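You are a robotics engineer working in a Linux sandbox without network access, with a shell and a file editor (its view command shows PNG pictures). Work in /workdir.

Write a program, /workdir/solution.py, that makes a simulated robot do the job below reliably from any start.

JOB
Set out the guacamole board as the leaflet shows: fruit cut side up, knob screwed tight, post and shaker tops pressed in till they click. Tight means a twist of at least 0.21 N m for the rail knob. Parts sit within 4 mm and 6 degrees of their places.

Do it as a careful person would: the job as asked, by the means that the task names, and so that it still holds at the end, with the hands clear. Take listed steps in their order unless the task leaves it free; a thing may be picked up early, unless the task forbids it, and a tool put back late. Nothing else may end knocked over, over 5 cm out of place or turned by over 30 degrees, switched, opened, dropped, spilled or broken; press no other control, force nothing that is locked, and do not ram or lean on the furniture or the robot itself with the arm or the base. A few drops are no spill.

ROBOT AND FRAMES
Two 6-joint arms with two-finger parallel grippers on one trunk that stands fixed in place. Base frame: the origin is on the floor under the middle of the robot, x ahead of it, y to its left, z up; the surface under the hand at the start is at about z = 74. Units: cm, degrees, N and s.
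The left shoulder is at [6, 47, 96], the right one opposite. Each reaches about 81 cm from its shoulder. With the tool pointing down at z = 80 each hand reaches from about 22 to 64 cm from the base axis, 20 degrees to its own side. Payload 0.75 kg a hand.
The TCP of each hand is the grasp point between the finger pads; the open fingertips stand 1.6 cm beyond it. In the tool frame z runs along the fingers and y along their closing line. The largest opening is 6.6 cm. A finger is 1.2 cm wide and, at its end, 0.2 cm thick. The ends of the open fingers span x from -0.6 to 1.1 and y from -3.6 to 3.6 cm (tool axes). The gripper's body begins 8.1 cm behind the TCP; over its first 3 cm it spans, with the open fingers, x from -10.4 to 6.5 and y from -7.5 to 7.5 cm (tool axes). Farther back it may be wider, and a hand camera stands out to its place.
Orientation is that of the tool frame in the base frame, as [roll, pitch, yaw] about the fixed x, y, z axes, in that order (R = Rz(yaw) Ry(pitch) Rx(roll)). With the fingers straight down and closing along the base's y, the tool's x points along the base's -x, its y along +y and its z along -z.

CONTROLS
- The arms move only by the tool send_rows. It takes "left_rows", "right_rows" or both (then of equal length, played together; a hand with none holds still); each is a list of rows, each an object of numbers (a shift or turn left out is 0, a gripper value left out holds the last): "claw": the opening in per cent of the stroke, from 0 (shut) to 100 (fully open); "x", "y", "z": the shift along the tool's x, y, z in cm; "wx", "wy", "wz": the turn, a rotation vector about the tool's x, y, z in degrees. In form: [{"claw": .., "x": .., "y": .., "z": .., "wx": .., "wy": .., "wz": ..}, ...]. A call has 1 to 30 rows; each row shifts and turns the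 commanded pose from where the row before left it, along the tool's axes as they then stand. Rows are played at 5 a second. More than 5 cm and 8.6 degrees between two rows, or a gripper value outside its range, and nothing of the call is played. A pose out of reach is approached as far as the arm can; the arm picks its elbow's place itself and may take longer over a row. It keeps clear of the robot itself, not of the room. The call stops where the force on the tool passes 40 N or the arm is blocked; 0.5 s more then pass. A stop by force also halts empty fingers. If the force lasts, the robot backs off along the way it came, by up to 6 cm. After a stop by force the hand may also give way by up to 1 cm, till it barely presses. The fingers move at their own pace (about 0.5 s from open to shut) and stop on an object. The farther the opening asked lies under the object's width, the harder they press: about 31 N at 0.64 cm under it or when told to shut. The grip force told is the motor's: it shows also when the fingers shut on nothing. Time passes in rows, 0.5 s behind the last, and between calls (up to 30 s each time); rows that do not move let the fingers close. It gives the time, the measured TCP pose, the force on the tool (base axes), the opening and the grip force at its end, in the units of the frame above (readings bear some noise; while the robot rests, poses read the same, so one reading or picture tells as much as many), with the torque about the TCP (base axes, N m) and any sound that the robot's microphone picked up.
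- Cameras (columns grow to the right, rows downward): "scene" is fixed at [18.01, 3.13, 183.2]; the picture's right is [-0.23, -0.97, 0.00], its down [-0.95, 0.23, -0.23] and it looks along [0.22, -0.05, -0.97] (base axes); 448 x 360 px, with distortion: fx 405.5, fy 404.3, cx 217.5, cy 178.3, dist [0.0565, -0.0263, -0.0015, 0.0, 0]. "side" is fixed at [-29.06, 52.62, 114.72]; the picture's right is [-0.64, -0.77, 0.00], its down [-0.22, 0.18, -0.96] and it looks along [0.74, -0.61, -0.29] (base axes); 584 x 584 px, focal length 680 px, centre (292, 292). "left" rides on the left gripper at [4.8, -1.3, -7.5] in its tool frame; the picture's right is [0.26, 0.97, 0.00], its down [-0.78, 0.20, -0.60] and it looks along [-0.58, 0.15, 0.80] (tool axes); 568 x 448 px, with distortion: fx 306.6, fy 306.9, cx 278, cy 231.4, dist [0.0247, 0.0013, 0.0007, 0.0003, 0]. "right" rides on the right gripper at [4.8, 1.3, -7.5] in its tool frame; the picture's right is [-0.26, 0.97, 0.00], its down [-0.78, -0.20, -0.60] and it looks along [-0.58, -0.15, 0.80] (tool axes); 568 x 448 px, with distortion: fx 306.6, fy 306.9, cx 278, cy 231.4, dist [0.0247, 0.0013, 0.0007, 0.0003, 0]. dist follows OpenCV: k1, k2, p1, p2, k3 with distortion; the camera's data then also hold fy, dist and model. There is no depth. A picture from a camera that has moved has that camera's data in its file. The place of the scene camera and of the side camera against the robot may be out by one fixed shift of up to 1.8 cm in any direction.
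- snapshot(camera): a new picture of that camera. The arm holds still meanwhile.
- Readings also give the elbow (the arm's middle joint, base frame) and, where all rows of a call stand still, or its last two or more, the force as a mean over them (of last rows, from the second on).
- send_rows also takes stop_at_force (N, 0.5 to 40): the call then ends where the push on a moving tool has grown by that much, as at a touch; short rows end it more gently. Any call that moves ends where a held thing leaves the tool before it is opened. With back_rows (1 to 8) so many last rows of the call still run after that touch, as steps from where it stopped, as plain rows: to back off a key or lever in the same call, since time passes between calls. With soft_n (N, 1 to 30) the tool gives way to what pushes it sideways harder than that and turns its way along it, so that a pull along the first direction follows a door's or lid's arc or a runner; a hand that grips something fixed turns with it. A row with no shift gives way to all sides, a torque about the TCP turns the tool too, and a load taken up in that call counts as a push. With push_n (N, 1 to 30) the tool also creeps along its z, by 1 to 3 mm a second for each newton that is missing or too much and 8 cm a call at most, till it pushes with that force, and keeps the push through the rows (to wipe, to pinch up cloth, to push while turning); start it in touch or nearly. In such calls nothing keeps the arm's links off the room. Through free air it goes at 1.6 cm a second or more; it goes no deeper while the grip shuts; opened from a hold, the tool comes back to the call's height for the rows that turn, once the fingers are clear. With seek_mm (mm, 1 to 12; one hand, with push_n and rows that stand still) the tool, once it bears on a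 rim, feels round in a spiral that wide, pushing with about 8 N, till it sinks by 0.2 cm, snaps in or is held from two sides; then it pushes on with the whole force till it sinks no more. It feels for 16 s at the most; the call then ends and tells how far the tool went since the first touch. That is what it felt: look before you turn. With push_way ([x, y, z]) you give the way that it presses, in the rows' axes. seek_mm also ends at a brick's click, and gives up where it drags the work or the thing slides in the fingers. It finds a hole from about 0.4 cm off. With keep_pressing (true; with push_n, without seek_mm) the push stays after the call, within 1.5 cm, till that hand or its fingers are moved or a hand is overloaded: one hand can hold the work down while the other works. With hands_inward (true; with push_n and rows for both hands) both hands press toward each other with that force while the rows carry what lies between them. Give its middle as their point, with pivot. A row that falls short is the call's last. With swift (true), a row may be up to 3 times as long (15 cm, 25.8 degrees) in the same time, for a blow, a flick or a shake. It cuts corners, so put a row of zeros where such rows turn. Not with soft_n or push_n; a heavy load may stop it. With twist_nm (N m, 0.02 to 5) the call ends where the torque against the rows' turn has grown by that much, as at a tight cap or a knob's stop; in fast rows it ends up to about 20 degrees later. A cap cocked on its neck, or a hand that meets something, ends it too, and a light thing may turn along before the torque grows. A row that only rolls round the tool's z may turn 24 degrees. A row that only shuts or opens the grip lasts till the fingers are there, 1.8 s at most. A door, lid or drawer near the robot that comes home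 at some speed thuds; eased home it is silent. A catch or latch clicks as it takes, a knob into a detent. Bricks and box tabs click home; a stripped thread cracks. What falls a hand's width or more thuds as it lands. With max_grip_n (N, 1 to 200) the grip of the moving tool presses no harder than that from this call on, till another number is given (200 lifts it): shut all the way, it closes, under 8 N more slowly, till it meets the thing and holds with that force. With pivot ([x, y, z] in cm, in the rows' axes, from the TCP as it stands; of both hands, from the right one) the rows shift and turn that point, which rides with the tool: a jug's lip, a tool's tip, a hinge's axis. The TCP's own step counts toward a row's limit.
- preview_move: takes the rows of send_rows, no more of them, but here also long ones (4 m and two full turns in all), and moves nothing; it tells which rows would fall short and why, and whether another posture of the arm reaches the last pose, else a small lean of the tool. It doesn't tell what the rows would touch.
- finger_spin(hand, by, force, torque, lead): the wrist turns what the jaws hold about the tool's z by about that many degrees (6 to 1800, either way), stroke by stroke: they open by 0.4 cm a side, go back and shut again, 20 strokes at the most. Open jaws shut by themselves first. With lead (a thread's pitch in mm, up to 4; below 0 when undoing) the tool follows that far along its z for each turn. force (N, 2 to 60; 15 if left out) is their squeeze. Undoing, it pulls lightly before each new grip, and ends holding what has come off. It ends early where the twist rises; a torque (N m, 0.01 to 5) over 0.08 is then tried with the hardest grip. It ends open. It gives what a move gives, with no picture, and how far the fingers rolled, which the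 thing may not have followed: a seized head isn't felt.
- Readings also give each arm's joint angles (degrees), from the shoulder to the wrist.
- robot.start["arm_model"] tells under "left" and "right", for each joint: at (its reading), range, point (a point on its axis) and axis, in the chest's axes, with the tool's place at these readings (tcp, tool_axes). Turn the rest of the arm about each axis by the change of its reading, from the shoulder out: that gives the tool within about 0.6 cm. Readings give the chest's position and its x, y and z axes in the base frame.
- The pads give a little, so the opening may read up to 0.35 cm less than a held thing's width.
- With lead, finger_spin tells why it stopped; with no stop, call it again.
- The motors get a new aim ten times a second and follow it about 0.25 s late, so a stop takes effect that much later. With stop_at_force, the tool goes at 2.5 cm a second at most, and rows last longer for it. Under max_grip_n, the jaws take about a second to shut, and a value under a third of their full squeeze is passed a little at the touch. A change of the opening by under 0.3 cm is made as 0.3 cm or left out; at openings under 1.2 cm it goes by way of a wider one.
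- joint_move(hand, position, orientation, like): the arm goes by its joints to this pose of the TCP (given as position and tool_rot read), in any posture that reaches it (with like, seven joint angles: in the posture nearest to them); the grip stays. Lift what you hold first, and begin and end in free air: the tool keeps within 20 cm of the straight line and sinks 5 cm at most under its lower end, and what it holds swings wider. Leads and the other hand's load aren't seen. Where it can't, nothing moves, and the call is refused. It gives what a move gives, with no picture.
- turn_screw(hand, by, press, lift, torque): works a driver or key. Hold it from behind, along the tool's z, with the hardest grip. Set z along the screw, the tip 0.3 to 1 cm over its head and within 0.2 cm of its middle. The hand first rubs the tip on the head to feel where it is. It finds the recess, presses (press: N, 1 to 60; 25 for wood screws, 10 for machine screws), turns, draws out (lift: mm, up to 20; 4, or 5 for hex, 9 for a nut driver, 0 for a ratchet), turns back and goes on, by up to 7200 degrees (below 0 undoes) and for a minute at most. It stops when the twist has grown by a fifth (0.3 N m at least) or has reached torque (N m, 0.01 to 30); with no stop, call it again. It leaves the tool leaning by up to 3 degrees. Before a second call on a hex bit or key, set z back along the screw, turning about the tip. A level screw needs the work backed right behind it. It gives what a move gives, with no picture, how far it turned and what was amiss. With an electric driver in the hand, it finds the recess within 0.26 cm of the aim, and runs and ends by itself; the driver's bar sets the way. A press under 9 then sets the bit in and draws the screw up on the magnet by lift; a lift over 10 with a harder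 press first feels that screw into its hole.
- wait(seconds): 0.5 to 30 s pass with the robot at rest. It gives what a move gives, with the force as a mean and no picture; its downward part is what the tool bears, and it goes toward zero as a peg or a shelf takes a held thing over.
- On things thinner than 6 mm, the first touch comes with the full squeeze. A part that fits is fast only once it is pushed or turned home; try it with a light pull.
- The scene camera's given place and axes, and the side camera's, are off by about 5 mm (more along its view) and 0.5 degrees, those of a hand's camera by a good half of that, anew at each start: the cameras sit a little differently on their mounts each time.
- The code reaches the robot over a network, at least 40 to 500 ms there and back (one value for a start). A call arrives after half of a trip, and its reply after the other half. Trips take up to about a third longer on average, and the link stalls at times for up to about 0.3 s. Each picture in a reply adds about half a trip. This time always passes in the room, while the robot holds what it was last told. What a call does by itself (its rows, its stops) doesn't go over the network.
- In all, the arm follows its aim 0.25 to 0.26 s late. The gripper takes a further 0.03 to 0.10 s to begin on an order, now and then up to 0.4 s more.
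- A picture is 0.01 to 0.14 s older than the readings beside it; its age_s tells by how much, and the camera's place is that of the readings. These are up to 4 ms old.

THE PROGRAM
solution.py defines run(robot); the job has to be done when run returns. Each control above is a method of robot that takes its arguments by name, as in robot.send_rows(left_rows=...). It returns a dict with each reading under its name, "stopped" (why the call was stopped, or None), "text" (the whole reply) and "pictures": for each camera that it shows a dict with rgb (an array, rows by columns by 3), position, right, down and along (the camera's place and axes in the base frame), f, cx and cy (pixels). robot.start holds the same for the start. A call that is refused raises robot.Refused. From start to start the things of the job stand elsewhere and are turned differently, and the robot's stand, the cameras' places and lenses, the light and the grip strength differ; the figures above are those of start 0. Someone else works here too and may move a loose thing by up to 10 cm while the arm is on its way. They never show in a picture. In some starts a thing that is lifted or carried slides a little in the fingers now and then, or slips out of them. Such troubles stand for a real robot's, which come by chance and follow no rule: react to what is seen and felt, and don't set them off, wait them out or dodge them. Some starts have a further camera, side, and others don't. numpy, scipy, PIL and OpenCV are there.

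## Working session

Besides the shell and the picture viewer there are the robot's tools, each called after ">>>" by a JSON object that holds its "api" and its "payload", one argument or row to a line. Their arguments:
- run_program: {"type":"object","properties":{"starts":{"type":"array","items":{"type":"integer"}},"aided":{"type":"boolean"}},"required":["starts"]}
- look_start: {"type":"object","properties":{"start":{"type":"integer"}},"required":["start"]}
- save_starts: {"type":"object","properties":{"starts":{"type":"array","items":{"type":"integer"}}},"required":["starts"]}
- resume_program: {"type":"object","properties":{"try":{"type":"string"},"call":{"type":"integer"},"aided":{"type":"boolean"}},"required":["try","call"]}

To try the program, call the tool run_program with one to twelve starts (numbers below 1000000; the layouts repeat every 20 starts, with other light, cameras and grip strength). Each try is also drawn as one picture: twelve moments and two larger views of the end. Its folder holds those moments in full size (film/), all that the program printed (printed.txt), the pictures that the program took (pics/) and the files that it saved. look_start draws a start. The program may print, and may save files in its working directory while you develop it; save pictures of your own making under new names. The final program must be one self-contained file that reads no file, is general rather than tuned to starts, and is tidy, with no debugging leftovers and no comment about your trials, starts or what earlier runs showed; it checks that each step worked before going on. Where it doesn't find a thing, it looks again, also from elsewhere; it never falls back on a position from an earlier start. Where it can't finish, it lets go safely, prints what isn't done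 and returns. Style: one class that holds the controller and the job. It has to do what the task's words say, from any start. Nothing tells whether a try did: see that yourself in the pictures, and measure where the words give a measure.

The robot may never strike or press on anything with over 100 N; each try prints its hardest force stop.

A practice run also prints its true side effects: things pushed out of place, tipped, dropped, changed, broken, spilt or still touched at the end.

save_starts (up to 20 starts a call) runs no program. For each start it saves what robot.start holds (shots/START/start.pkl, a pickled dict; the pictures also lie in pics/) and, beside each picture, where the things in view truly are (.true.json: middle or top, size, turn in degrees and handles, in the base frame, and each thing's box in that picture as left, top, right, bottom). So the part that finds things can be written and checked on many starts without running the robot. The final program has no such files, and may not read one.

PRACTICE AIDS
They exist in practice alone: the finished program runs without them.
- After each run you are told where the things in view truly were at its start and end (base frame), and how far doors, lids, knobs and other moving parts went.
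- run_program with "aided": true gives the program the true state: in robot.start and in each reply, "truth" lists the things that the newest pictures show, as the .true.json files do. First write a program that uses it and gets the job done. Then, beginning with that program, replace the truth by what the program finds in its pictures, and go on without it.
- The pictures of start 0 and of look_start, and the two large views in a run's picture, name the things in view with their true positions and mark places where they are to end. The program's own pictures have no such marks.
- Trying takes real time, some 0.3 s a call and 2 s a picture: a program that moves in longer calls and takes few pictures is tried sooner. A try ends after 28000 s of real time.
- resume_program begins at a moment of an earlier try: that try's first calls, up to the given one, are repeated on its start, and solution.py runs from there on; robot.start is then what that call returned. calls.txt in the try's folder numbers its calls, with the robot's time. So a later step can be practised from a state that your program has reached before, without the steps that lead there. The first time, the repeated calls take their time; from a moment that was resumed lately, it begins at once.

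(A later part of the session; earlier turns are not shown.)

```bash
cd /workdir && ls && wc src/* && cat src/a_geo.py src/b_shape.py
```

```text
build.py
cal
dv.py
exp.py
exp_survey.py
explib.py
lib.py
mont.py
pics
py
runs
shots
solution.py
src
start0
tmp
  129   597  4583 src/a_geo.py
  194  1432 11139 src/b_shape.py
  137   869  7051 src/c_vis.py
  273  1839 15836 src/d_ctl.py
   65   278  2766 src/dev.py
  114   763  6435 src/e_see.py
  912  5778 47810 total
"""Sets out the guacamole board as its leaflet shows.

Every part has a small solid model whose outline is fitted to the pictures. The board's own
markings tell where the hands truly are, and the fingers' edges where their cameras sit.
Lengths are in cm, angles in degrees, poses are 4 x 4 matrices in the base frame.
"""
from itertools import product
from types import SimpleNamespace

import cv2
import numpy as np
from numpy.linalg import inv, norm
from scipy.spatial.transform import Rotation

Record = type('Record', (SimpleNamespace,), {'__eq__': object.__eq__, '__hash__': object.__hash__})

UP = np.array([0., 0., 1.])
SHOULDER = {'left': np.array([6., 47., 96.]), 'right': np.array([6., -47., 96.])}
UPPER_ARM, FOREARM, HAND = 30.594, 30., 20.
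STROKE = 6.6


# ---------------------------------------------------------------- poses and arm kinematics

def rot(vector):
    return cv2.Rodrigues(np.radians(np.asarray(vector, float)))[0]


def rotvec(matrix):
    return Rotation.from_matrix(matrix[:3, :3]).as_rotvec(degrees=True)


def pose_of(position=(0, 0, 0), turn=(0, 0, 0)):
    """A pose from a position and a rotation (vector or matrix)."""
    pose = np.eye(4)
    pose[:3, :3] = turn[:3, :3] if np.ndim(turn) == 2 else rot(turn)
    pose[:3, 3] = position
    return pose


def level(position, yaw=0.):
    return pose_of(position, (0, 0, yaw))


def yaw_of(pose):
    return np.degrees(np.arctan2(pose[1, 0] - pose[0, 1], pose[0, 0] + pose[1, 1]))


def tilt_of(pose):
    return np.degrees(np.arccos(np.clip(pose[2, 2], -1, 1)))


def wrap(angle, period=360.):
    return (angle + period / 2) % period - period / 2


def unit(vectors):
    return vectors / (norm(vectors, axis=-1, keepdims=True) + 1e-12)


def carry(pose, points):
    return np.asarray(points, float) @ pose[:3, :3].T + pose[:3, 3]


def shifted(pose, shift):
    return pose_of(pose[:3, 3] + shift, pose)


def twist(change, centre=np.zeros(3)):
    """The motion that turns by change[3:] about centre and shifts by change[:3]."""
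    turn = rot(change[3:])
    return pose_of(centre - turn @ centre + change[:3], turn)


def difference(goal, pose):
    return np.r_[goal[:3, 3] - pose[:3, 3], rotvec(goal[:3, :3] @ pose[:3, :3].T)]


def tool_pose(position, yaw=0., lean=0., roll=0.):
    """The tool pointing down and leaning forward along yaw, then rolled about its own z."""
    return pose_of(position, rot((0, 0, yaw)) @ rot((0, 180 - lean, 0)) @ rot((0, 0, roll)))


def bearing(side, position):
    away = position[:2] - SHOULDER[side][:2]
    return np.degrees(np.arctan2(away[1], away[0]))


def joints_of(side, pose):
    """Waist, shoulder, elbow bend, forearm roll, wrist bend and hand roll for a tool pose."""
    wrist = pose[:3, 3] - HAND * pose[:3, 2] - SHOULDER[side]
    far = norm(wrist)
    waist = np.arctan2(wrist[1], wrist[0])
    bend = np.arccos(np.clip((far**2 - UPPER_ARM**2 - FOREARM**2) / (2 * UPPER_ARM * FOREARM), -1, 1))
    rise = np.arcsin(wrist[2] / far) + np.arctan2(FOREARM * np.sin(bend), UPPER_ARM + FOREARM * np.cos(bend))
    hand = (rot((0, 0, np.degrees(waist))) @ rot((0, np.degrees(bend - rise) + 90, 0))).T @ pose[:3, :3]
    return np.degrees([waist, -rise, bend, np.arctan2(hand[1, 2], hand[0, 2]),
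                       np.arccos(np.clip(hand[2, 2], -1, 1)), np.arctan2(hand[2, 1], -hand[2, 0])])


def chain(side, joints):
    """The tool pose, and each joint's axis and place."""
    pose, axes, places = pose_of(SHOULDER[side]), [], []
    for angle, axis, length in zip(joints, (2, 1, 1, 0, 1, 0), (0, UPPER_ARM, FOREARM, 0, HAND, 0)):
        axes.append(pose[:3, axis])
        places.append(pose[:3, 3])
        turn = rot(np.eye(3)[axis] * angle)
        pose = pose @ pose_of(turn[:, 0] * length, turn)
    return pose @ pose_of(turn=(0, 90, 0)), np.array(axes), np.array(places)


def joint_torques(side, joints, force):
    """What a force at the TCP asks of each joint (N m)."""
    pose, axes, places = chain(side, joints)
    return (np.cross(pose[:3, 3] - places, force) * axes).sum(1) / 100


def weight_torques(side, joints, load):
    """What the arm's weight and a load (kg) ask of each joint (N m)."""
    pose, axes, places = chain(side, joints)
    lumps = ((2, places[1:3].mean(0), .8), (3, places[2:4].mean(0), .75),
             (6, carry(pose, (-1, 0, -11)), .9), (6, pose[:3, 3], load))
    torques = np.zeros(6)
    for count, place, mass in lumps:
        lever = place - places[:count]
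        torques[:count] += .098 * mass * (lever[:, 0] * axes[:count, 1] - lever[:, 1] * axes[:count, 0])
    return torques


# ---------------------------------------------------------------- shapes of the parts

def circle(radius=1., centre=(0, 0), count=36):
    angles = np.arange(count) * 2 * np.pi / count
    return centre + radius * np.c_[np.cos(angles), np.sin(angles)]


def oblong(half_x=1., half_y=1., centre=(0, 0), corner=0.):
    angles = np.radians(np.linspace(0, 90, 7) if corner else [45])
    return centre + np.vstack([
        np.multiply(signs, (half_x - corner, half_y - corner))
        + corner * np.c_[np.cos(angles + k * np.pi / 2), np.sin(angles + k * np.pi / 2)]
        for k, signs in enumerate(((1, 1), (-1, 1), (-1, -1), (1, -1)))])


def egg(half_x, half_y, centre=(0, 0), taper=.23, fullness=.1):
    """An avocado's outline, with the pointed end toward +y."""
    x, y = circle(count=48).T
    return centre + np.c_[half_x * x * (1 - taper * y + fullness * y * y), half_y * y]


def spread(starts, ends, spacing):
    """Points spread evenly along segments, with each one's direction and segment number."""
    counts = np.maximum(1, np.round(norm(ends - starts, axis=1) / spacing)).astype(int)
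    which = np.repeat(np.arange(len(starts)), counts)
    share = np.concatenate([(np.arange(n) + .5) / n for n in counts])[:, None]
    return starts[which] + share * (ends - starts)[which], unit(ends - starts)[which], which


def piece(section, *profile, at=(0, 0)):
    """A convex section that is scaled by a profile of (scale, height) pairs."""
    scales, heights = np.array(profile, float).T
    sides = unit(np.roll(section, -1, 0) - section) @ np.array([[0, -1], [1, 0]])
    rings = np.array([np.c_[at + s * section, np.full(len(section), z)] for s, z in profile])
    return Record(at=np.array(at), scales=scales, heights=heights, rings=rings, sides=sides,
                  extents=(sides * section).sum(1), round=np.ptp(norm(section, axis=1)) < 1e-6 and len(section) > 8)


def solid(*pieces, hollows=(), marks=(), spacing=.35, core=None, **facts):
    """A part's model: its pieces and hollows, the lines marked on its top, and all edges that may show.

    Its core is some points inside it, at which a picture shows the part's colour from any side.
    """
    edges = []
    for p in pieces:
        onward = np.roll(p.rings, -1, 1)
        faces = unit(np.cross(onward[:-1] - p.rings[:-1], p.rings[1:] - p.rings[:-1]))
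        lid = np.broadcast_to(UP, faces[:1].shape)
        stack = np.concatenate([-lid, faces, lid])
        for group in ((p.rings, onward, stack[:-1], stack[1:]),
                      (p.rings[:-1], p.rings[1:], faces, np.roll(faces, 1, 1))):
            starts, ends, one, other = (g.reshape(-1, 3) for g in group)
            points, ways, which = spread(starts, ends, spacing)
            edges.append(np.stack([points, ways, one[which], other[which]]))
    height = max(p.heights[-1] for p in pieces)
    for mark in marks:
        ring = np.c_[mark, np.full(len(mark), height)]
        points, ways, _ = spread(ring, np.roll(ring, -1, 0), min(spacing, .45))
        edges.append(np.stack([points, ways, UP + 0 * ways, UP + 0 * ways]))
    points, ways, one, other = np.concatenate(edges, 1)
    corners = np.vstack([p.rings[:, ::1 + len(p.sides) // 18].reshape(-1, 3) for p in pieces])
    if core is None:
        core = .6 * corners[::1 + len(corners) // 17] + .24 * height * UP
    return Record(pieces=pieces, hollows=hollows, points=points, ways=ways, one=one, other=other,
                  height=height, corners=corners, core=core,
                  sharp=((one * other).sum(1) < .8) | (one[:, 2] * other[:, 2] == 1),
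                  radius=norm(corners[:, :2], axis=1).max(), **facts)


def piece_distance(p, points):
    flat, z = points[..., :2] - p.at, points[..., 2]
    scale = np.interp(z, p.heights, p.scales)
    if p.round:
        aside = np.hypot(flat[..., 0], flat[..., 1]) - scale
    else:
        aside = (flat @ p.sides.T - scale[..., None] * p.extents).max(-1)
    above = np.maximum(z - p.heights[-1], p.heights[0] - z)
    return np.hypot(np.maximum(aside, 0), np.maximum(above, 0)) + np.minimum(np.maximum(aside, above), 0)


def distance(shape, points):
    """How far points (in the part's frame) lie outside the part; below zero inside."""
    outside = np.min([piece_distance(p, points) for p in shape.pieces], 0)
    return np.max([outside] + [-piece_distance(p, points) for p in shape.hollows], 0)


def outline(shape, pose, eye):
    """Points and directions of the edges that show from the eye."""
    sight = unit(carry(inv(pose), eye) - shape.points)
    one, other = (sight * shape.one).sum(1) > 0, (sight * shape.other).sum(1) > 0
    shown = np.flatnonzero((one != other) | (shape.sharp & one))
    if len(shape.pieces) > 1:
        rays = shape.points[shown, None] + sight[shown, None] * np.geomspace(.08, 5, 14)[:, None]
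        shown = shown[distance(shape, rays).min(1) > -.02]
    ways = np.where(shape.sharp[shown, None], shape.ways[shown],
                    unit(np.cross(shape.one[shown] + shape.other[shown], sight[shown])))
    return carry(pose, shape.points[shown]), ways @ pose[:3, :3].T


TABLE, TRAY_FLOOR, THICKNESS = 74., .5, 2.35
RAIL_X = 7.86
CUP_Y = {'onion cup': 10.95, 'tomato cup': 4.73, 'cilantro cup': -4.73, 'chili cup': -10.95}
POT_AT = {'salt pot': (-2.22, -10.03), 'pepper pot': (-2.22, -15.06)}
LIME_AT = ((-8.23, -8.83), (-8.23, -14.85))
AVOCADO_AT = ((-.8, 11.31), (-8.01, 11.31))
PESTLE_AT, MORTAR_AT = (1.59, -6.43), (-4.21, 0.)
FEET = -circle(3.01, count=3)
ROUND, SQUARE = circle(), oblong()

BOARD = solid(
    piece(oblong(11.51, 18.07, corner=1.6), (1, -THICKNESS), (1, 0)), spacing=1.,
    marks=[circle(2.33, (RAIL_X, y)) for y in CUP_Y.values()]
    + [oblong(.576, 2.635, (4.14, y)) for y in CUP_Y.values()]
    + [oblong(.79, .79, (RAIL_X, 0)), circle(1.45, PESTLE_AT, 28)]
    + [circle(1.76, at) for at in POT_AT.values()] + [circle(2.14, at) for at in LIME_AT]
    + [circle(.985, MORTAR_AT + foot, 24) for foot in FEET] + [egg(2.18, 3.29, at) for at in AVOCADO_AT])
RAIL = solid(piece(oblong(2.9, 14.05, corner=1.24), (1, 0), (1, 1.2)), spacing=.6, period=180, mass=.08,
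             marks=[circle(2.27, (0, y)) for y in CUP_Y.values()] + [oblong(.82, .82)],
             hollows=[piece(ROUND, (2.27, -9), (2.27, 9), at=(0, y)) for y in CUP_Y.values()])
POST = solid(piece(SQUARE, (.77, 0), (.77, 1.35)), piece(SQUARE, (1.2, 1.35), (1.2, 3.42)),
             piece(SQUARE, (.78, 3.42), (.78, 4.45)), piece(circle(count=16), (.35, 4.45), (.35, 5.7)),
             core=np.c_[circle(.12, count=8), (4.9, 5.4) * 4], spacing=.25, period=90, mass=.02)
KNOB = solid(piece(ROUND, (1.2, 0), (1.2, .3), (.7, .6)), piece(ROUND, (.7, .6), (.7, 2.05)),
             piece(ROUND, (1.46, 2.05), (1.46, 3.39), (1.21, 3.7)), spacing=.25, period=0, mass=.05)
CUP = solid(piece(ROUND, (1.85, 0), (2., .15), (2.16, 5.23)), marks=[circle(1.86)], period=0, mass=.06)
MORTAR = solid(piece(circle(count=60), (2.9, 1.07), (4.22, 2.3), (5.04, 4), (5.25, 5.8)),
               *[piece(circle(count=16), (.77, 0), (.77, 2), at=foot) for foot in FEET],
               hollows=[piece(ROUND, (2, 2.2), (3.2, 2.9), (4, 4.2), (4.34, 5.8), (4.34, 20))],
               marks=[circle(4.34, count=60)], spacing=.45, period=120, mass=.4)
PESTLE = solid(piece(ROUND, (.9, 0), (1.38, .7), (1.22, 2.5), (1.04, 4.5), (.87, 6.6), (.68, 7)), period=0, mass=.07)
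POT = solid(piece(ROUND, (1.55, 0), (1.65, .1), (1.67, 4.2)), marks=[circle(1.4)], period=0, mass=.04)
TOP = solid(piece(ROUND, (1.35, 0), (1.35, .7)), piece(ROUND, (1.72, .7), (1.72, 1.58), (1.5, 1.97)), period=0, mass=.02)
LIME = solid(piece(ROUND, (1.1, 0), (1.8, .65), (2.23, 1.45), (2.48, 2.73)), marks=[circle(2.11)], period=0, mass=.04)
AVOCADO = solid(piece(egg(2.59, 3.97, taper=.27, fullness=.12), (.42, 0), (.72, .65), (.9, 1.45), (1, 2.7)),
                marks=[circle(1.61, (0, -1.03), 28)], spacing=.45, period=360, mass=.07)
TRAY = solid(piece(oblong(15.5, 11.5, corner=1.5), (1, 0), (1, 1.1)), marks=[oblong(15, 11, corner=1)],
             hollows=[piece(oblong(14.9, 10.9), (1, TRAY_FLOOR), (1, 30))], spacing=1.2, period=180)
LEAFLET = solid(piece(oblong(.15, 21.1), (1, 0), (1, 29.8)), spacing=1.5, period=360)

# Cuts through a finger: z, least and most x, and its inner and outer y from the fingertip's face.
FINGER = np.array([[1.55, -.16, .82, 0, .26], [-2, -1.43, 1.54, .36, 1.78], [-3, -1.8, 1.75, .46, 2.25],
                   [-4.4, -2.3, 2., .6, 3.5], [-6, -2.8, 2.3, .75, 3.6]])
CAMERA_MOUNT = {'left': pose_of((4.82, -1.27, -7.5), (-31.13, -24., 72.4)),
                'right': pose_of((4.82, 1.27, -7.5), (-25.66, -33.4, 100.78))}


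def finger_cuts(width):
    """The corners of both fingers' cuts in the tool frame: finger, cut, corner, xyz."""
    return np.array([[[(x, sign * (width / 2 + y), z) for x in xs for y in ys]
                      for z, xs, ys in ((c[0], c[1:3], c[3:]) for c in FINGER)] for sign in (1, -1)])


def finger_edges(width):
    lines = np.array([[(.811, .014, 1.54), (-.153, .014, 1.54)], [(-.153, .014, 1.54), (-2.136, .561, -4)],
                      [(.811, .252, 1.54), (1.538, 1.773, -2)]]) + (0, width / 2, 0)
    lines = np.vstack([lines, lines * (1, -1, 1)])
    return spread(lines[:, 0], lines[:, 1], .15)[:2]



# The things on the table, each with its lightness and two hues.
THINGS = (('leaflet', LEAFLET, None), ('tray', TRAY, None), ('tray', TRAY, None), ('rail', RAIL, None),
          ('mortar', MORTAR, (-.42, .04, .04)), ('onion cup', CUP, (-.05, .33, 0)),
          ('tomato cup', CUP, (-.36, .85, .53)), ('cilantro cup', CUP, (-.42, -.3, .35)),
          ('lime', LIME, (.39, -.06, .42)), ('lime', LIME, (.39, -.06, .42)),
          ('avocado', AVOCADO, (.16, .04, .5)), ('avocado', AVOCADO, (.16, .04, .5)),
          ('chili cup', CUP, (-.14, .2, .72)), ('knob', KNOB, (.15, .25, .72)),
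          ('pestle', PESTLE, (-.54, .06, .08)), ('pepper pot', POT, (-.6, .1, .13)),
          ('salt pot', POT, (.47, .05, .06)), ('shaker top', TOP, (.3, .04, .05)),
          ('shaker top', TOP, (.3, .04, .05)), ('post', POST, (-.05, .3, .74)))


def stances(shape, fallen=False):
    """The ways a thing may stand, or lie, on a surface at the origin."""
    if shape in (LEAFLET, TRAY):
        return [level((0, 0, 0), yaw) @ pose_of(turn=(0, 30 * (shape is LEAFLET), 0)) for yaw in span(15, 2.5)]
    if shape is RAIL:
        return [level((0, 0, 0), yaw) for yaw in span(90, 3) if (abs(yaw) > 15) == fallen]
    if not fallen:
        return [level((0, 0, 0), yaw) for yaw in np.arange(0, shape.period or 1, 15)]
    middle = pose_of((0, 0, -shape.height / 2))
    if shape.height < 1.5 * shape.radius:
        return [pose @ inv(middle) @ pose_of(turn=(0, 180, 0)) @ middle for pose in stances(shape)]
    lying = [pose_of(turn=(0, 90, 0)) @ level((0, 0, 0), roll) @ middle for roll in np.arange(0, shape.period or 1, 45)]
    return [level((0, 0, -lowest(shape, pose)), yaw) @ pose for pose in lying for yaw in range(0, 360, 20)]


def lowest(shape, pose):
    return carry(pose, shape.corners)[:, 2].min()


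def middle_of(shape, pose):
    return carry(pose, (0, 0, shape.height / 2))
```

```bash
cd /workdir && cat src/c_vis.py src/d_ctl.py
```

```text
# ---------------------------------------------------------------- pictures

def make_view(picture, camera):
    """A picture without distortion, as lightness and two hues, with its field of edge directions."""
    lens = np.array([[picture['f'], 0, picture['cx']], [0, picture.get('fy', picture['f']), picture['cy']], [0, 0, 1.]])
    rows, columns = picture['rgb'].shape[:2]
    maps = cv2.initUndistortRectifyMap(lens, np.array(picture.get('dist', np.zeros(5)), float), None, lens,
                                       (columns, rows), cv2.CV_32FC1)
    rgb = cv2.remap(cv2.GaussianBlur(np.float32(picture['rgb']), (0, 0), .8), *maps, cv2.INTER_CUBIC,
                    borderMode=cv2.BORDER_REPLICATE)
    mix = np.float32([[1 / 3, 1 / 3, 1 / 3], [1.2, -1.2, 0], [.4, .4, -.8]])
    colour = np.log(np.maximum(rgb, 0) + 12) @ mix.T
    colour[..., 0] -= np.percentile(colour[::8, ::8, 0], 65 if camera in SHOULDER else 50)
    across, down = cv2.Sobel(colour, -1, 1, 0, scale=1 / 8), cv2.Sobel(colour, -1, 0, 1, scale=1 / 8)
    xx, yy, xy = (across**2).sum(2), (down**2).sum(2), (across * down).sum(2)
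    left, _, right = np.linalg.svd(np.array([picture['right'], picture['down'], picture['along']]).T)
    pose = pose_of(picture['position'], left @ right)
    free = (np.minimum(*maps) > 3) & (maps[0] < columns - 4) & (maps[1] < rows - 4)
    return Record(lens=lens, pose=pose, told=pose, colour=colour, free=np.uint8(free), camera=camera,
                  near=camera in SHOULDER,
                  rgb=rgb,  #DBG
                  field=np.dstack([xx - yy, 2 * xy]) / (xx + yy + .035**2)[..., None])


def likeness(colours, paint):
    """How well colours agree with a paint (0 to 1); hues that are stronger than a strong one count less."""
    if paint is None:
        return np.ones(colours.shape[:-1], np.float32)
    off = (colours - np.float32(paint)) / np.float32((.45, .16, .16))
    stronger = (off * paint > 0) & (np.abs(paint) > (9, .28, .28))
    return np.exp(-.5 * (np.where(stronger, .3 * off, off)**2).sum(-1))


def rays(view, points):
    return (points - view.pose[:3, 3]) @ view.pose[:3, :3] @ view.lens.T


def pixels(view, points):
    ray = rays(view, points)
    return ray[..., :2] / np.maximum(ray[..., 2:], .05)


def sample(image, at, method=cv2.INTER_LINEAR):
    """An image's values at a list or a table of pixels; zero outside the image."""
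    if not at.size:
        return np.zeros(at.shape[:-1] + image.shape[2:], image.dtype)
    table = np.float32(np.clip(at, -9, 9999)).reshape(len(at), -1, 2)
    return cv2.remap(image, table, None, method).reshape(at.shape[:-1] + image.shape[2:])


def trace(view, points, ways):
    """Pixels of edge points, and the edges' normals in the picture."""
    at = pixels(view, points)
    return at, unit(pixels(view, points + .01 * ways) - at) @ np.array([[0, 1], [-1, 0]])


def doubled(normals):
    return np.float32(np.c_[normals[:, 0]**2 - normals[:, 1]**2, 2 * normals.prod(1)])


def blot(mask, view, points, margin=3):
    """Takes the convex hull of points out of a mask."""
    if rays(view, points)[:, 2].max() > 1:
        hull = cv2.convexHull(np.int32(np.round(np.clip(pixels(view, points), -20000, 20000))))
        cv2.fillConvexPoly(mask, hull, 0)
        cv2.polylines(mask, [hull], True, 0, 2 * margin)


def swept(view, image, points, shifts):
    """An image's values at points for each of many shifts: shift, point, channel."""
    ray = np.float32(rays(view, points)).T
    step = np.float32(shifts @ view.pose[:3, :3] @ view.lens.T).T[..., None]
    depth = np.maximum(ray[2] + step[2], 1)
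    return cv2.remap(image, (ray[0] + step[0]) / depth, (ray[1] + step[1]) / depth, cv2.INTER_NEAREST)


def sweep(view, field, points, ways, shifts):
    """How well edges match the picture's, on average over their points, for each of many shifts."""
    if not len(points):
        return np.zeros(len(shifts))
    wanted = doubled(trace(view, points, ways)[1]).ravel() / len(points)
    return swept(view, field, points, shifts).reshape(len(shifts), -1) @ wanted


def grid(*axes):
    return np.stack(np.meshgrid(*axes, indexing='ij'), -1).reshape(-1, len(axes))


def span(half, step):
    count = int(round(half / step))
    return np.arange(-count, count + 1) * step


def nearest_edges(view, at, normals, window):
    """The offset of the likeliest edge along each normal, and how distinct that edge is (0 to 1)."""
    steps = np.arange(-window - 1, window + 1.01, .5)
    across = at[:, None] + steps[:, None] * normals[:, None]
    colours = sample(view.colour, across, cv2.INTER_CUBIC)
    slope = norm(colours[:, 2:] - colours[:, :-2], axis=2)
    aligned = (unit(sample(view.field, across[:, 2:-2])) * doubled(normals)[:, None]).sum(2)
    aligned = np.clip((aligned - .35) / .4, 0, 1)
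    steps, before, here, after = steps[2:-2], slope[:, :-2], slope[:, 1:-1], slope[:, 2:]
    merit = (here >= before) * (here > after) * aligned * here / (here + .08) * np.exp(-.8 * (steps / window)**2)
    best = np.arange(len(at)), merit.argmax(1)
    before, here, after, found = before[best], here[best], after[best], merit[best] > 0
    offsets = steps[best[1]] + .25 * (before - after) / np.minimum(before - 2 * here + after, -1e-9)
    return np.where(found, offsets, 0), found * aligned[best] * here**2 / (here**2 + .03**2)


def fit(edges_of, pose, sights, slack, centre, windows=(6, 4, 3, 2, 2)):
    """Moves a pose till its edges lie on those in the pictures.

    sights are (view, mask) pairs, and slack is the expected error of the pose as a twist about centre.
    """
    change, prior = np.zeros(6), np.diag(1 / np.square(slack))
    for window in windows:
        now, parts, total = twist(change, centre) @ pose, [], 0
        for view, mask in sights:
            points, ways = edges_of(now, view.pose[:3, 3])
            at, normals = trace(view, points, ways)
            seen = sample(mask, at, cv2.INTER_NEAREST) > 0
            total += len(seen)
            points, at, normals = points[seen], at[seen], normals[seen]
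            pull = np.c_[normals, -(normals * at).sum(1)] @ view.lens @ view.pose[:3, :3].T / rays(view, points)[:, 2:]
            parts.append(np.c_[pull, np.radians(np.cross(points - centre - change[:3], pull)),
                               np.transpose(nearest_edges(view, at, normals, window))])
        table = np.vstack(parts)
        slopes, offsets, distinct, step = table[:, :6], table[:, 6], table[:, 7], np.zeros(6)
        for scale in (.8, .6, .45, .45, .45):
            weighted = slopes.T * distinct / (1 + ((offsets - slopes @ step) / (scale * window + .4))**2)**2
            step = np.linalg.solve(weighted @ slopes + prior, weighted @ offsets - prior @ change)
        change += step
    support = (distinct * np.exp(-((offsets - slopes @ step) / 1.6)**4)).sum()
    return Record(pose=twist(change, centre) @ pose, change=change, firmness=weighted @ slopes, support=support,
                  quality=support / (len(table) + 2), seen=len(table) * len(sights) / (total + 1))


# ---------------------------------------------------------------- the controller and the job

STIFFNESS = np.array([4.1, 4.1, 4.2, 1.5, 2., .6])     # N m for each degree that a joint is held back
SAG = np.array([0, .165, .15, .1, .1, 0])              # degrees for each N m of weight
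STICK = np.array([.27, .15, .2, .12, .15, .3])         # degrees that a joint trails by friction,
STICK_BY_LOAD = np.array([0, .09, .08, 0, 0, 0])       # and as much more for each N m of weight
# Expected errors of an arm's readings: joint zeros, joint give, shift of the base, twist of the hand.
ARM_SLACK = np.r_[1., 1., 1.5, 3.5, 3., 3., [.08] * 4, [.5] * 3, [.05] * 3, [.25] * 3]


class Job:
    """Holds what is known of the arms and the parts, and works through the leaflet's steps."""

    def __init__(self, robot):
        self.robot = robot
        self.reading = robot.start
        self.things = [Record(name=name, shape=shape, paint=paint, pose=None, done=False)
                       for name, shape, paint in THINGS]
        self.errors = np.zeros(3 + 2 * len(ARM_SLACK))      # the board's x, y and yaw, then both arms' errors
        self.doubt = np.diag(np.r_[2., 2., 1., ARM_SLACK, ARM_SLACK]**2)
        self.left, self.right = self.arms = [
            Record(side=side, sign=sign, share=slice(3 + k * len(ARM_SLACK), 3 + (k + 1) * len(ARM_SLACK)),
                   told_mount=inv(self.read_pose(side)) @ make_view(robot.start['pictures'][side], side).told,
                   mount=CAMERA_MOUNT[side], command=None, heading=np.zeros(6), trail=np.zeros((2, 6)),
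                   held=None, grip=None, trim=np.zeros(6), trim_at=np.zeros(3), read=self.read_pose(side))
            for k, (side, sign) in enumerate((('left', 1), ('right', -1)))]

    # ------------------------------------------------------------ where the hands truly are

    def read_pose(self, side):
        turn = Rotation.from_euler('xyz', self.reading[side + '_tool_rot'], degrees=True).as_matrix()
        return pose_of(self.reading[side + '_position'], turn)

    def width(self, arm):
        return self.reading[arm.side + '_width']

    def board(self, errors=None):
        x, y, yaw = (self.errors if errors is None else errors)[:3]
        return level((x, y, TABLE + THICKNESS), yaw)

    @staticmethod
    def weight(arm, joints):
        return weight_torques(arm.side, joints, arm.held.shape.mass if arm.held else 0.)

    def modelled(self, arm, read, errors):
        """The tool's true pose that a reading stands for, given the arms' errors."""
        own, joints = errors[arm.share], joints_of(arm.side, read)
        joints = joints + own[:6] + np.r_[0, own[6:10], 0] * self.weight(arm, joints)
        return shifted(chain(arm.side, joints)[0], own[10:13]) @ twist(own[13:])

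    @staticmethod
    def trim(arm, pose):
        """What the last picture showed beyond the model; it fades with the distance from there."""
        return twist(arm.trim * np.exp(-(norm(pose[:3, 3] - arm.trim_at) / 8)**2), pose[:3, 3])

    def tool(self, arm):
        pose = self.modelled(arm, arm.read, self.errors)
        return self.trim(arm, pose) @ pose

    def joints_for(self, arm, pose):
        """The joint readings at which the tool truly has this pose."""
        own = self.errors[arm.share]
        joints = joints_of(arm.side, shifted(inv(self.trim(arm, pose)) @ pose @ inv(twist(own[13:])), -own[10:13]))
        joints = joints - own[:6]
        return joints - np.r_[0, own[6:10], 0] * self.weight(arm, joints)

    def leeway(self, arm, pose):
        """Degrees left to the nearest joint limit or stretched joint; below zero the pose is ruled out."""
        _, shoulder, elbow, forearm, wrist, roll = self.joints_for(arm, pose)
        return min(elbow - 20, 150 - elbow, shoulder + 130, 120 - abs(forearm), wrist - 10, 115 - wrist,
                   168 - abs(roll))

    def learn_errors(self, arm, tool, firmness):
        """A Kalman update of the board's place and the arms' errors from a tool pose seen against the board."""
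        seen, errors = inv(self.board()) @ tool, self.errors
        noise = 4 * inv(firmness + 1e-4 * np.eye(6)) + np.diag([.04] * 3 + [.1] * 3)**2

        def miss(guess):
            return difference(self.board(guess) @ seen, self.modelled(arm, arm.read, guess))

        for _ in range(2):
            now, slopes = miss(errors), np.zeros((6, len(errors)))
            for k in np.r_[:3, arm.share]:
                slopes[:, k] = (now - miss(errors + .01 * np.eye(len(errors))[k])) / .01
            gain = self.doubt @ slopes.T @ inv(slopes @ self.doubt @ slopes.T + noise)
            errors = self.errors + gain @ (now + slopes @ (errors - self.errors))
        self.errors, self.doubt = errors, self.doubt - gain @ slopes @ self.doubt
        arm.trim = np.diag([.04] * 3 + [.1] * 3)**2 @ inv(noise) @ miss(errors)
        arm.trim_at = tool[:3, 3]

    # ------------------------------------------------------------ moving

    def call(self, control, **arguments):
        self.reading = getattr(self.robot, control)(**arguments)
        for arm in self.arms:
            arm.read = self.read_pose(arm.side)
        return self.reading

    def lead(self, arm, joints, heading):
        """How far each joint's command must lie from its aim, against weight and, when heading on, friction."""
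        weight = self.weight(arm, joints)
        learnt = arm.trail[0] * (1 - heading) / 2 + arm.trail[1] * (1 + heading) / 2
        return heading * (STICK + STICK_BY_LOAD * abs(weight)) - SAG * weight + learnt

    def rest(self, arm):
        """Sets a known command under which the arm stays where it is."""
        joints = joints_of(arm.side, arm.read)
        arm.heading = np.zeros(6)
        command = chain(arm.side, joints + self.lead(arm, joints, arm.heading))[0]
        self.call('joint_move', hand=arm.side, position=command[:3, 3].tolist(),
                  orientation=Rotation.from_matrix(command[:3, :3]).as_euler('xyz', degrees=True).tolist(),
                  like=list(self.reading[arm.side + '_joint angles']))
        arm.command = command

    def send(self, arm, commands, widths=None, **options):
        """Plays commanded poses (and openings) as rows. False if the robot stopped them."""
        rows = []
        for k, command in enumerate(commands):
            change = difference(command, arm.command)
            count = int(max(norm(change[:3]) / 4.9, norm(change[3:]) / 8.4)) + 1
            for _ in range(count):
                step = inv(arm.command) @ twist(change / count, arm.command[:3, 3]) @ arm.command
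                values = np.round(np.r_[step[:3, 3], rotvec(step)], 2)
                rows.append(dict(zip(('x', 'y', 'z', 'wx', 'wy', 'wz'), values.tolist())))
                if widths is not None:
                    rows[-1]['claw'] = float(np.clip(100 * widths[min(k, len(widths) - 1)] / STROKE, 0, 100))
                arm.command = arm.command @ pose_of(values[:3], values[3:])
        for first in range(0, len(rows), 30):
            reply = self.call('send_rows', **{arm.side + '_rows': rows[first:first + 30]}, **options)
            if reply['stopped'] or 'out of reach' in reply['text']:
                note('STOPPED', self.reading['stopped'])  #DBG
                self.rest(arm)
                return False
        return True

    def follow(self, arm, path, width=None, **options):
        """Takes the tool through true poses, one a row, with each joint led through its friction."""
        start = joints_of(arm.side, arm.read)
        aims = np.array([start] + [self.joints_for(arm, pose) for pose in path])
        beyond = joints_of(arm.side, arm.command) - start - self.lead(arm, start, arm.heading)
        commands, turned_at, farthest = [], start, start
        for aim in aims[1:]:
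            turning = (abs(aim - farthest) > .05) & ((aim - farthest) * arm.heading <= 0)
            turned_at = np.where(turning, farthest, turned_at)
            arm.heading = np.where(turning, np.sign(aim - farthest), arm.heading)
            farthest = np.where((aim - farthest) * arm.heading > 0, aim, farthest)
            beyond = np.where(turning, 0, np.clip(beyond, -.5, .5))
            lead = self.lead(arm, aim, arm.heading) + beyond * np.exp(-abs(aim - start).max() / 10)
            commands.append(chain(arm.side, aim + lead)[0])
        if not self.send(arm, commands, None if width is None else [width], **options):
            return False
        miss = aims[-1] - joints_of(arm.side, arm.read)
        trace_move(arm, aims[-1], aims[-1] - turned_at, lead + miss, self.weight(arm, aims[-1]), miss, aims[-1] - aims[-2])  #DBG
        if abs(miss).max() < 1.5:
            for joint in np.flatnonzero(abs(aims[-1] - turned_at) > 1):
                arm.trail[int(arm.heading[joint] > 0), joint] += .25 * np.clip(miss[joint], -.4, .4)
        return True

    @staticmethod
    def line(start, *goals, pace=3.5):
        """Poses along straight lines through the goals, about pace cm apart and closer at both ends."""
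        stops = [start, *goals]
        changes = [difference(goal, pose) for pose, goal in zip(stops, goals)]
        marks = np.cumsum([0] + [max(norm(c[:3]) / pace, norm(c[3:]) / min(7.5, 4 * pace), 1e-6) for c in changes])
        count = int(np.ceil(marks[-1] + min(1.4, marks[-1])))
        speeds = np.minimum(1, np.minimum((np.arange(count) + 1) / 2, (np.arange(count)[::-1] + .8) / 2.5))
        path = []
        for mark in np.cumsum(speeds) / speeds.sum() * marks[-1]:
            leg = min(np.searchsorted(marks, mark) - 1, len(changes) - 1)
            share = (mark - marks[leg]) / (marks[leg + 1] - marks[leg])
            path.append(twist(share * changes[leg], stops[leg][:3, 3]) @ stops[leg])
        return path

    def move(self, arm, *goals, pace=3.5, **options):
        return self.follow(arm, self.line(self.tool(arm), *goals, pace=pace), **options)

    def settle(self, arm, goal, point=(0, 0, 0), within=.08, tries=5):
        """Nudges a point of the tool to where the goal has it. The wrist sticks too much, so it is left alone."""
        for _ in range(tries):
            place = carry(self.tool(arm), point)
            miss = (carry(goal, point) - place) * (1, 1, .3)
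            note('   settle', miss / (1, 1, .3))  #DBG
            if norm(miss) < within:
                return
            joints, command = joints_of(arm.side, arm.read), joints_of(arm.side, arm.command)
            _, axes, places = chain(arm.side, joints)
            slopes = np.radians(np.cross(axes[:3], place - places[:3])) * (1, 1, .3)
            step = np.r_[np.linalg.solve(slopes @ slopes.T + .01 * np.eye(3), slopes @ miss), 0, 0, 0]
            heading = np.sign(step) * (abs(step) > (.03, .15, .04, 1, 1, 1))
            arm.heading = np.where(heading, heading, arm.heading)
            slack = heading * (joints + self.lead(arm, joints, heading * (.7, .75, .5, 0, 0, 0)) - command)
            self.send(arm, [chain(arm.side, command + heading * (np.maximum(slack, 0) + .8 * abs(step)))[0]])

    # ------------------------------------------------------------ looking

    def find_mount(self, arm, view):
        """Finds where the hand's camera sits, from the open fingers' edges in its picture."""
        points, ways = finger_edges(self.width(arm))
        view.pose = CAMERA_MOUNT[arm.side]
        shifts = grid(span(.7, .06), span(.7, .06), span(1.2, .12)) @ view.pose[:3, :3].T
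        best = shifts[sweep(view, cv2.GaussianBlur(view.field, (0, 0), 1.5), points, ways, shifts).argmax()]
        found = fit(lambda pose, _: (carry(pose, points), ways), pose_of(best), [(view, view.free)],
                    [.3] * 3 + [.2] * 3, view.pose[:3, 3])
        note('mount', arm.side, found.quality, found.pose[:3, 3])  #DBG
        if found.quality > .7:
            arm.mount = inv(found.pose) @ view.pose
        return found.quality > .7

    def mask_for(self, view):
        """The pixels in which no known part hides the board."""
        mask = view.free.copy()
        for thing in self.known():
            if thing.shape not in (TRAY, LEAFLET):
                blot(mask, view, carry(thing.pose, thing.shape.corners), 3 if view.near else 1)
        return mask

    def fit_board(self, view, centre, starts, slack, windows):
        sights = [(view, self.mask_for(view))]
        return max((fit(lambda pose, eye: outline(BOARD, pose, eye), start, sights, slack, centre, windows)
                    for start in starts), key=lambda found: found.support)

    def board_guesses(self, view, poses, shifts, blur):
        """The few best matches of the board among some poses, each tried at many shifts."""
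        field = cv2.GaussianBlur(view.field * self.mask_for(view)[..., None], (0, 0), blur)
        ranked = []
        for pose in poses:
            points, ways = outline(BOARD, pose, view.pose[:3, 3])
            scores = sweep(view, field, points[::3], ways[::3], shifts)
            ranked.append((scores.max(), shifted(pose, shifts[scores.argmax()])))
        return [pose for _, pose in sorted(ranked, key=lambda entry: -entry[0])[:4]]

    def find_board(self, view):
        """Finds the board anywhere on the table in a picture from a fixed camera."""
        poses = [level((50, 0, TABLE + THICKNESS), yaw) for yaw in span(40, 2)]
        guesses = self.board_guesses(view, poses, grid(span(20, .4), span(30, .4), [0]), 1)
        found = self.fit_board(view, guesses[0][:3, 3], guesses, [1, 1, 1.5, .3, .3, 2], (3, 3, 2, 2))
        note('board', found.quality, found.seen, found.pose[:3, 3], yaw_of(found.pose))  #DBG
        return found.pose if found.quality > .35 else None

    def hand_view(self, arm, picture):
        """A hand camera's picture with its true pose, checked against the board wherever that shows."""
        view = make_view(picture, arm.side)
        arm.read, arm.trim = view.told @ inv(arm.told_mount), np.zeros(6)
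        view.pose = arm.mount
        for finger in finger_cuts(self.width(arm)):
            for cut in range(len(finger) - 1):
                blot(view.free, view, finger[cut:cut + 2].reshape(-1, 3), 4)
        tool = self.tool(arm)
        view.pose, view.anchored, centre = tool @ arm.mount, False, tool[:3, 3]
        unsure = np.diag(self.doubt)[arm.share][3:6].sum() > 2
        slack = [1.] * 3 + [3.] * 3 if unsure else [.15] * 3 + [.4] * 3
        found = self.fit_board(view, centre, [self.board()], slack, (8, 5, 3, 2, 2))
        if found.seen > .2 and (unsure or found.quality < .55):
            turns = grid(*[span(6, 3) if unsure else span(1.5, 1.5)] * 3)
            poses = [twist(np.r_[0, 0, 0, turn], centre) @ self.board() for turn in turns]
            shifts = grid(span(3.5, .25), span(3.5, .25), [0]) if unsure else grid(*[span(1.5, .15)] * 2, span(.4, .4))
            other = self.fit_board(view, centre, self.board_guesses(view, poses, shifts, 2.5), [1.] * 3 + [3.] * 3,
                                   (12, 9, 7, 5, 4, 3, 2, 2))
            if other.quality > .55 and other.support > 1.1 * found.support:
                found = other
                self.doubt[:3, :3] += np.diag([.3, .3, .5])**2
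        if found.quality > .55 and found.support > (100 if unsure else 40):
            view.anchored = True
            note('   innov', difference(self.board() @ inv(found.pose) @ tool, tool))  #DBG
            self.learn_errors(arm, self.board() @ inv(found.pose) @ tool, found.firmness)
            view.pose = self.tool(arm) @ arm.mount
        note('  view', arm.side, view.anchored, 'q', found.quality, 'seen', found.seen, 'sup', found.support, unsure)  #DBG
        trace_view(self, view, picture, arm)  #DBG
        return view

    def look(self, arm):
        return self.hand_view(arm, self.robot.snapshot(camera=arm.side)['pictures'][arm.side])
```

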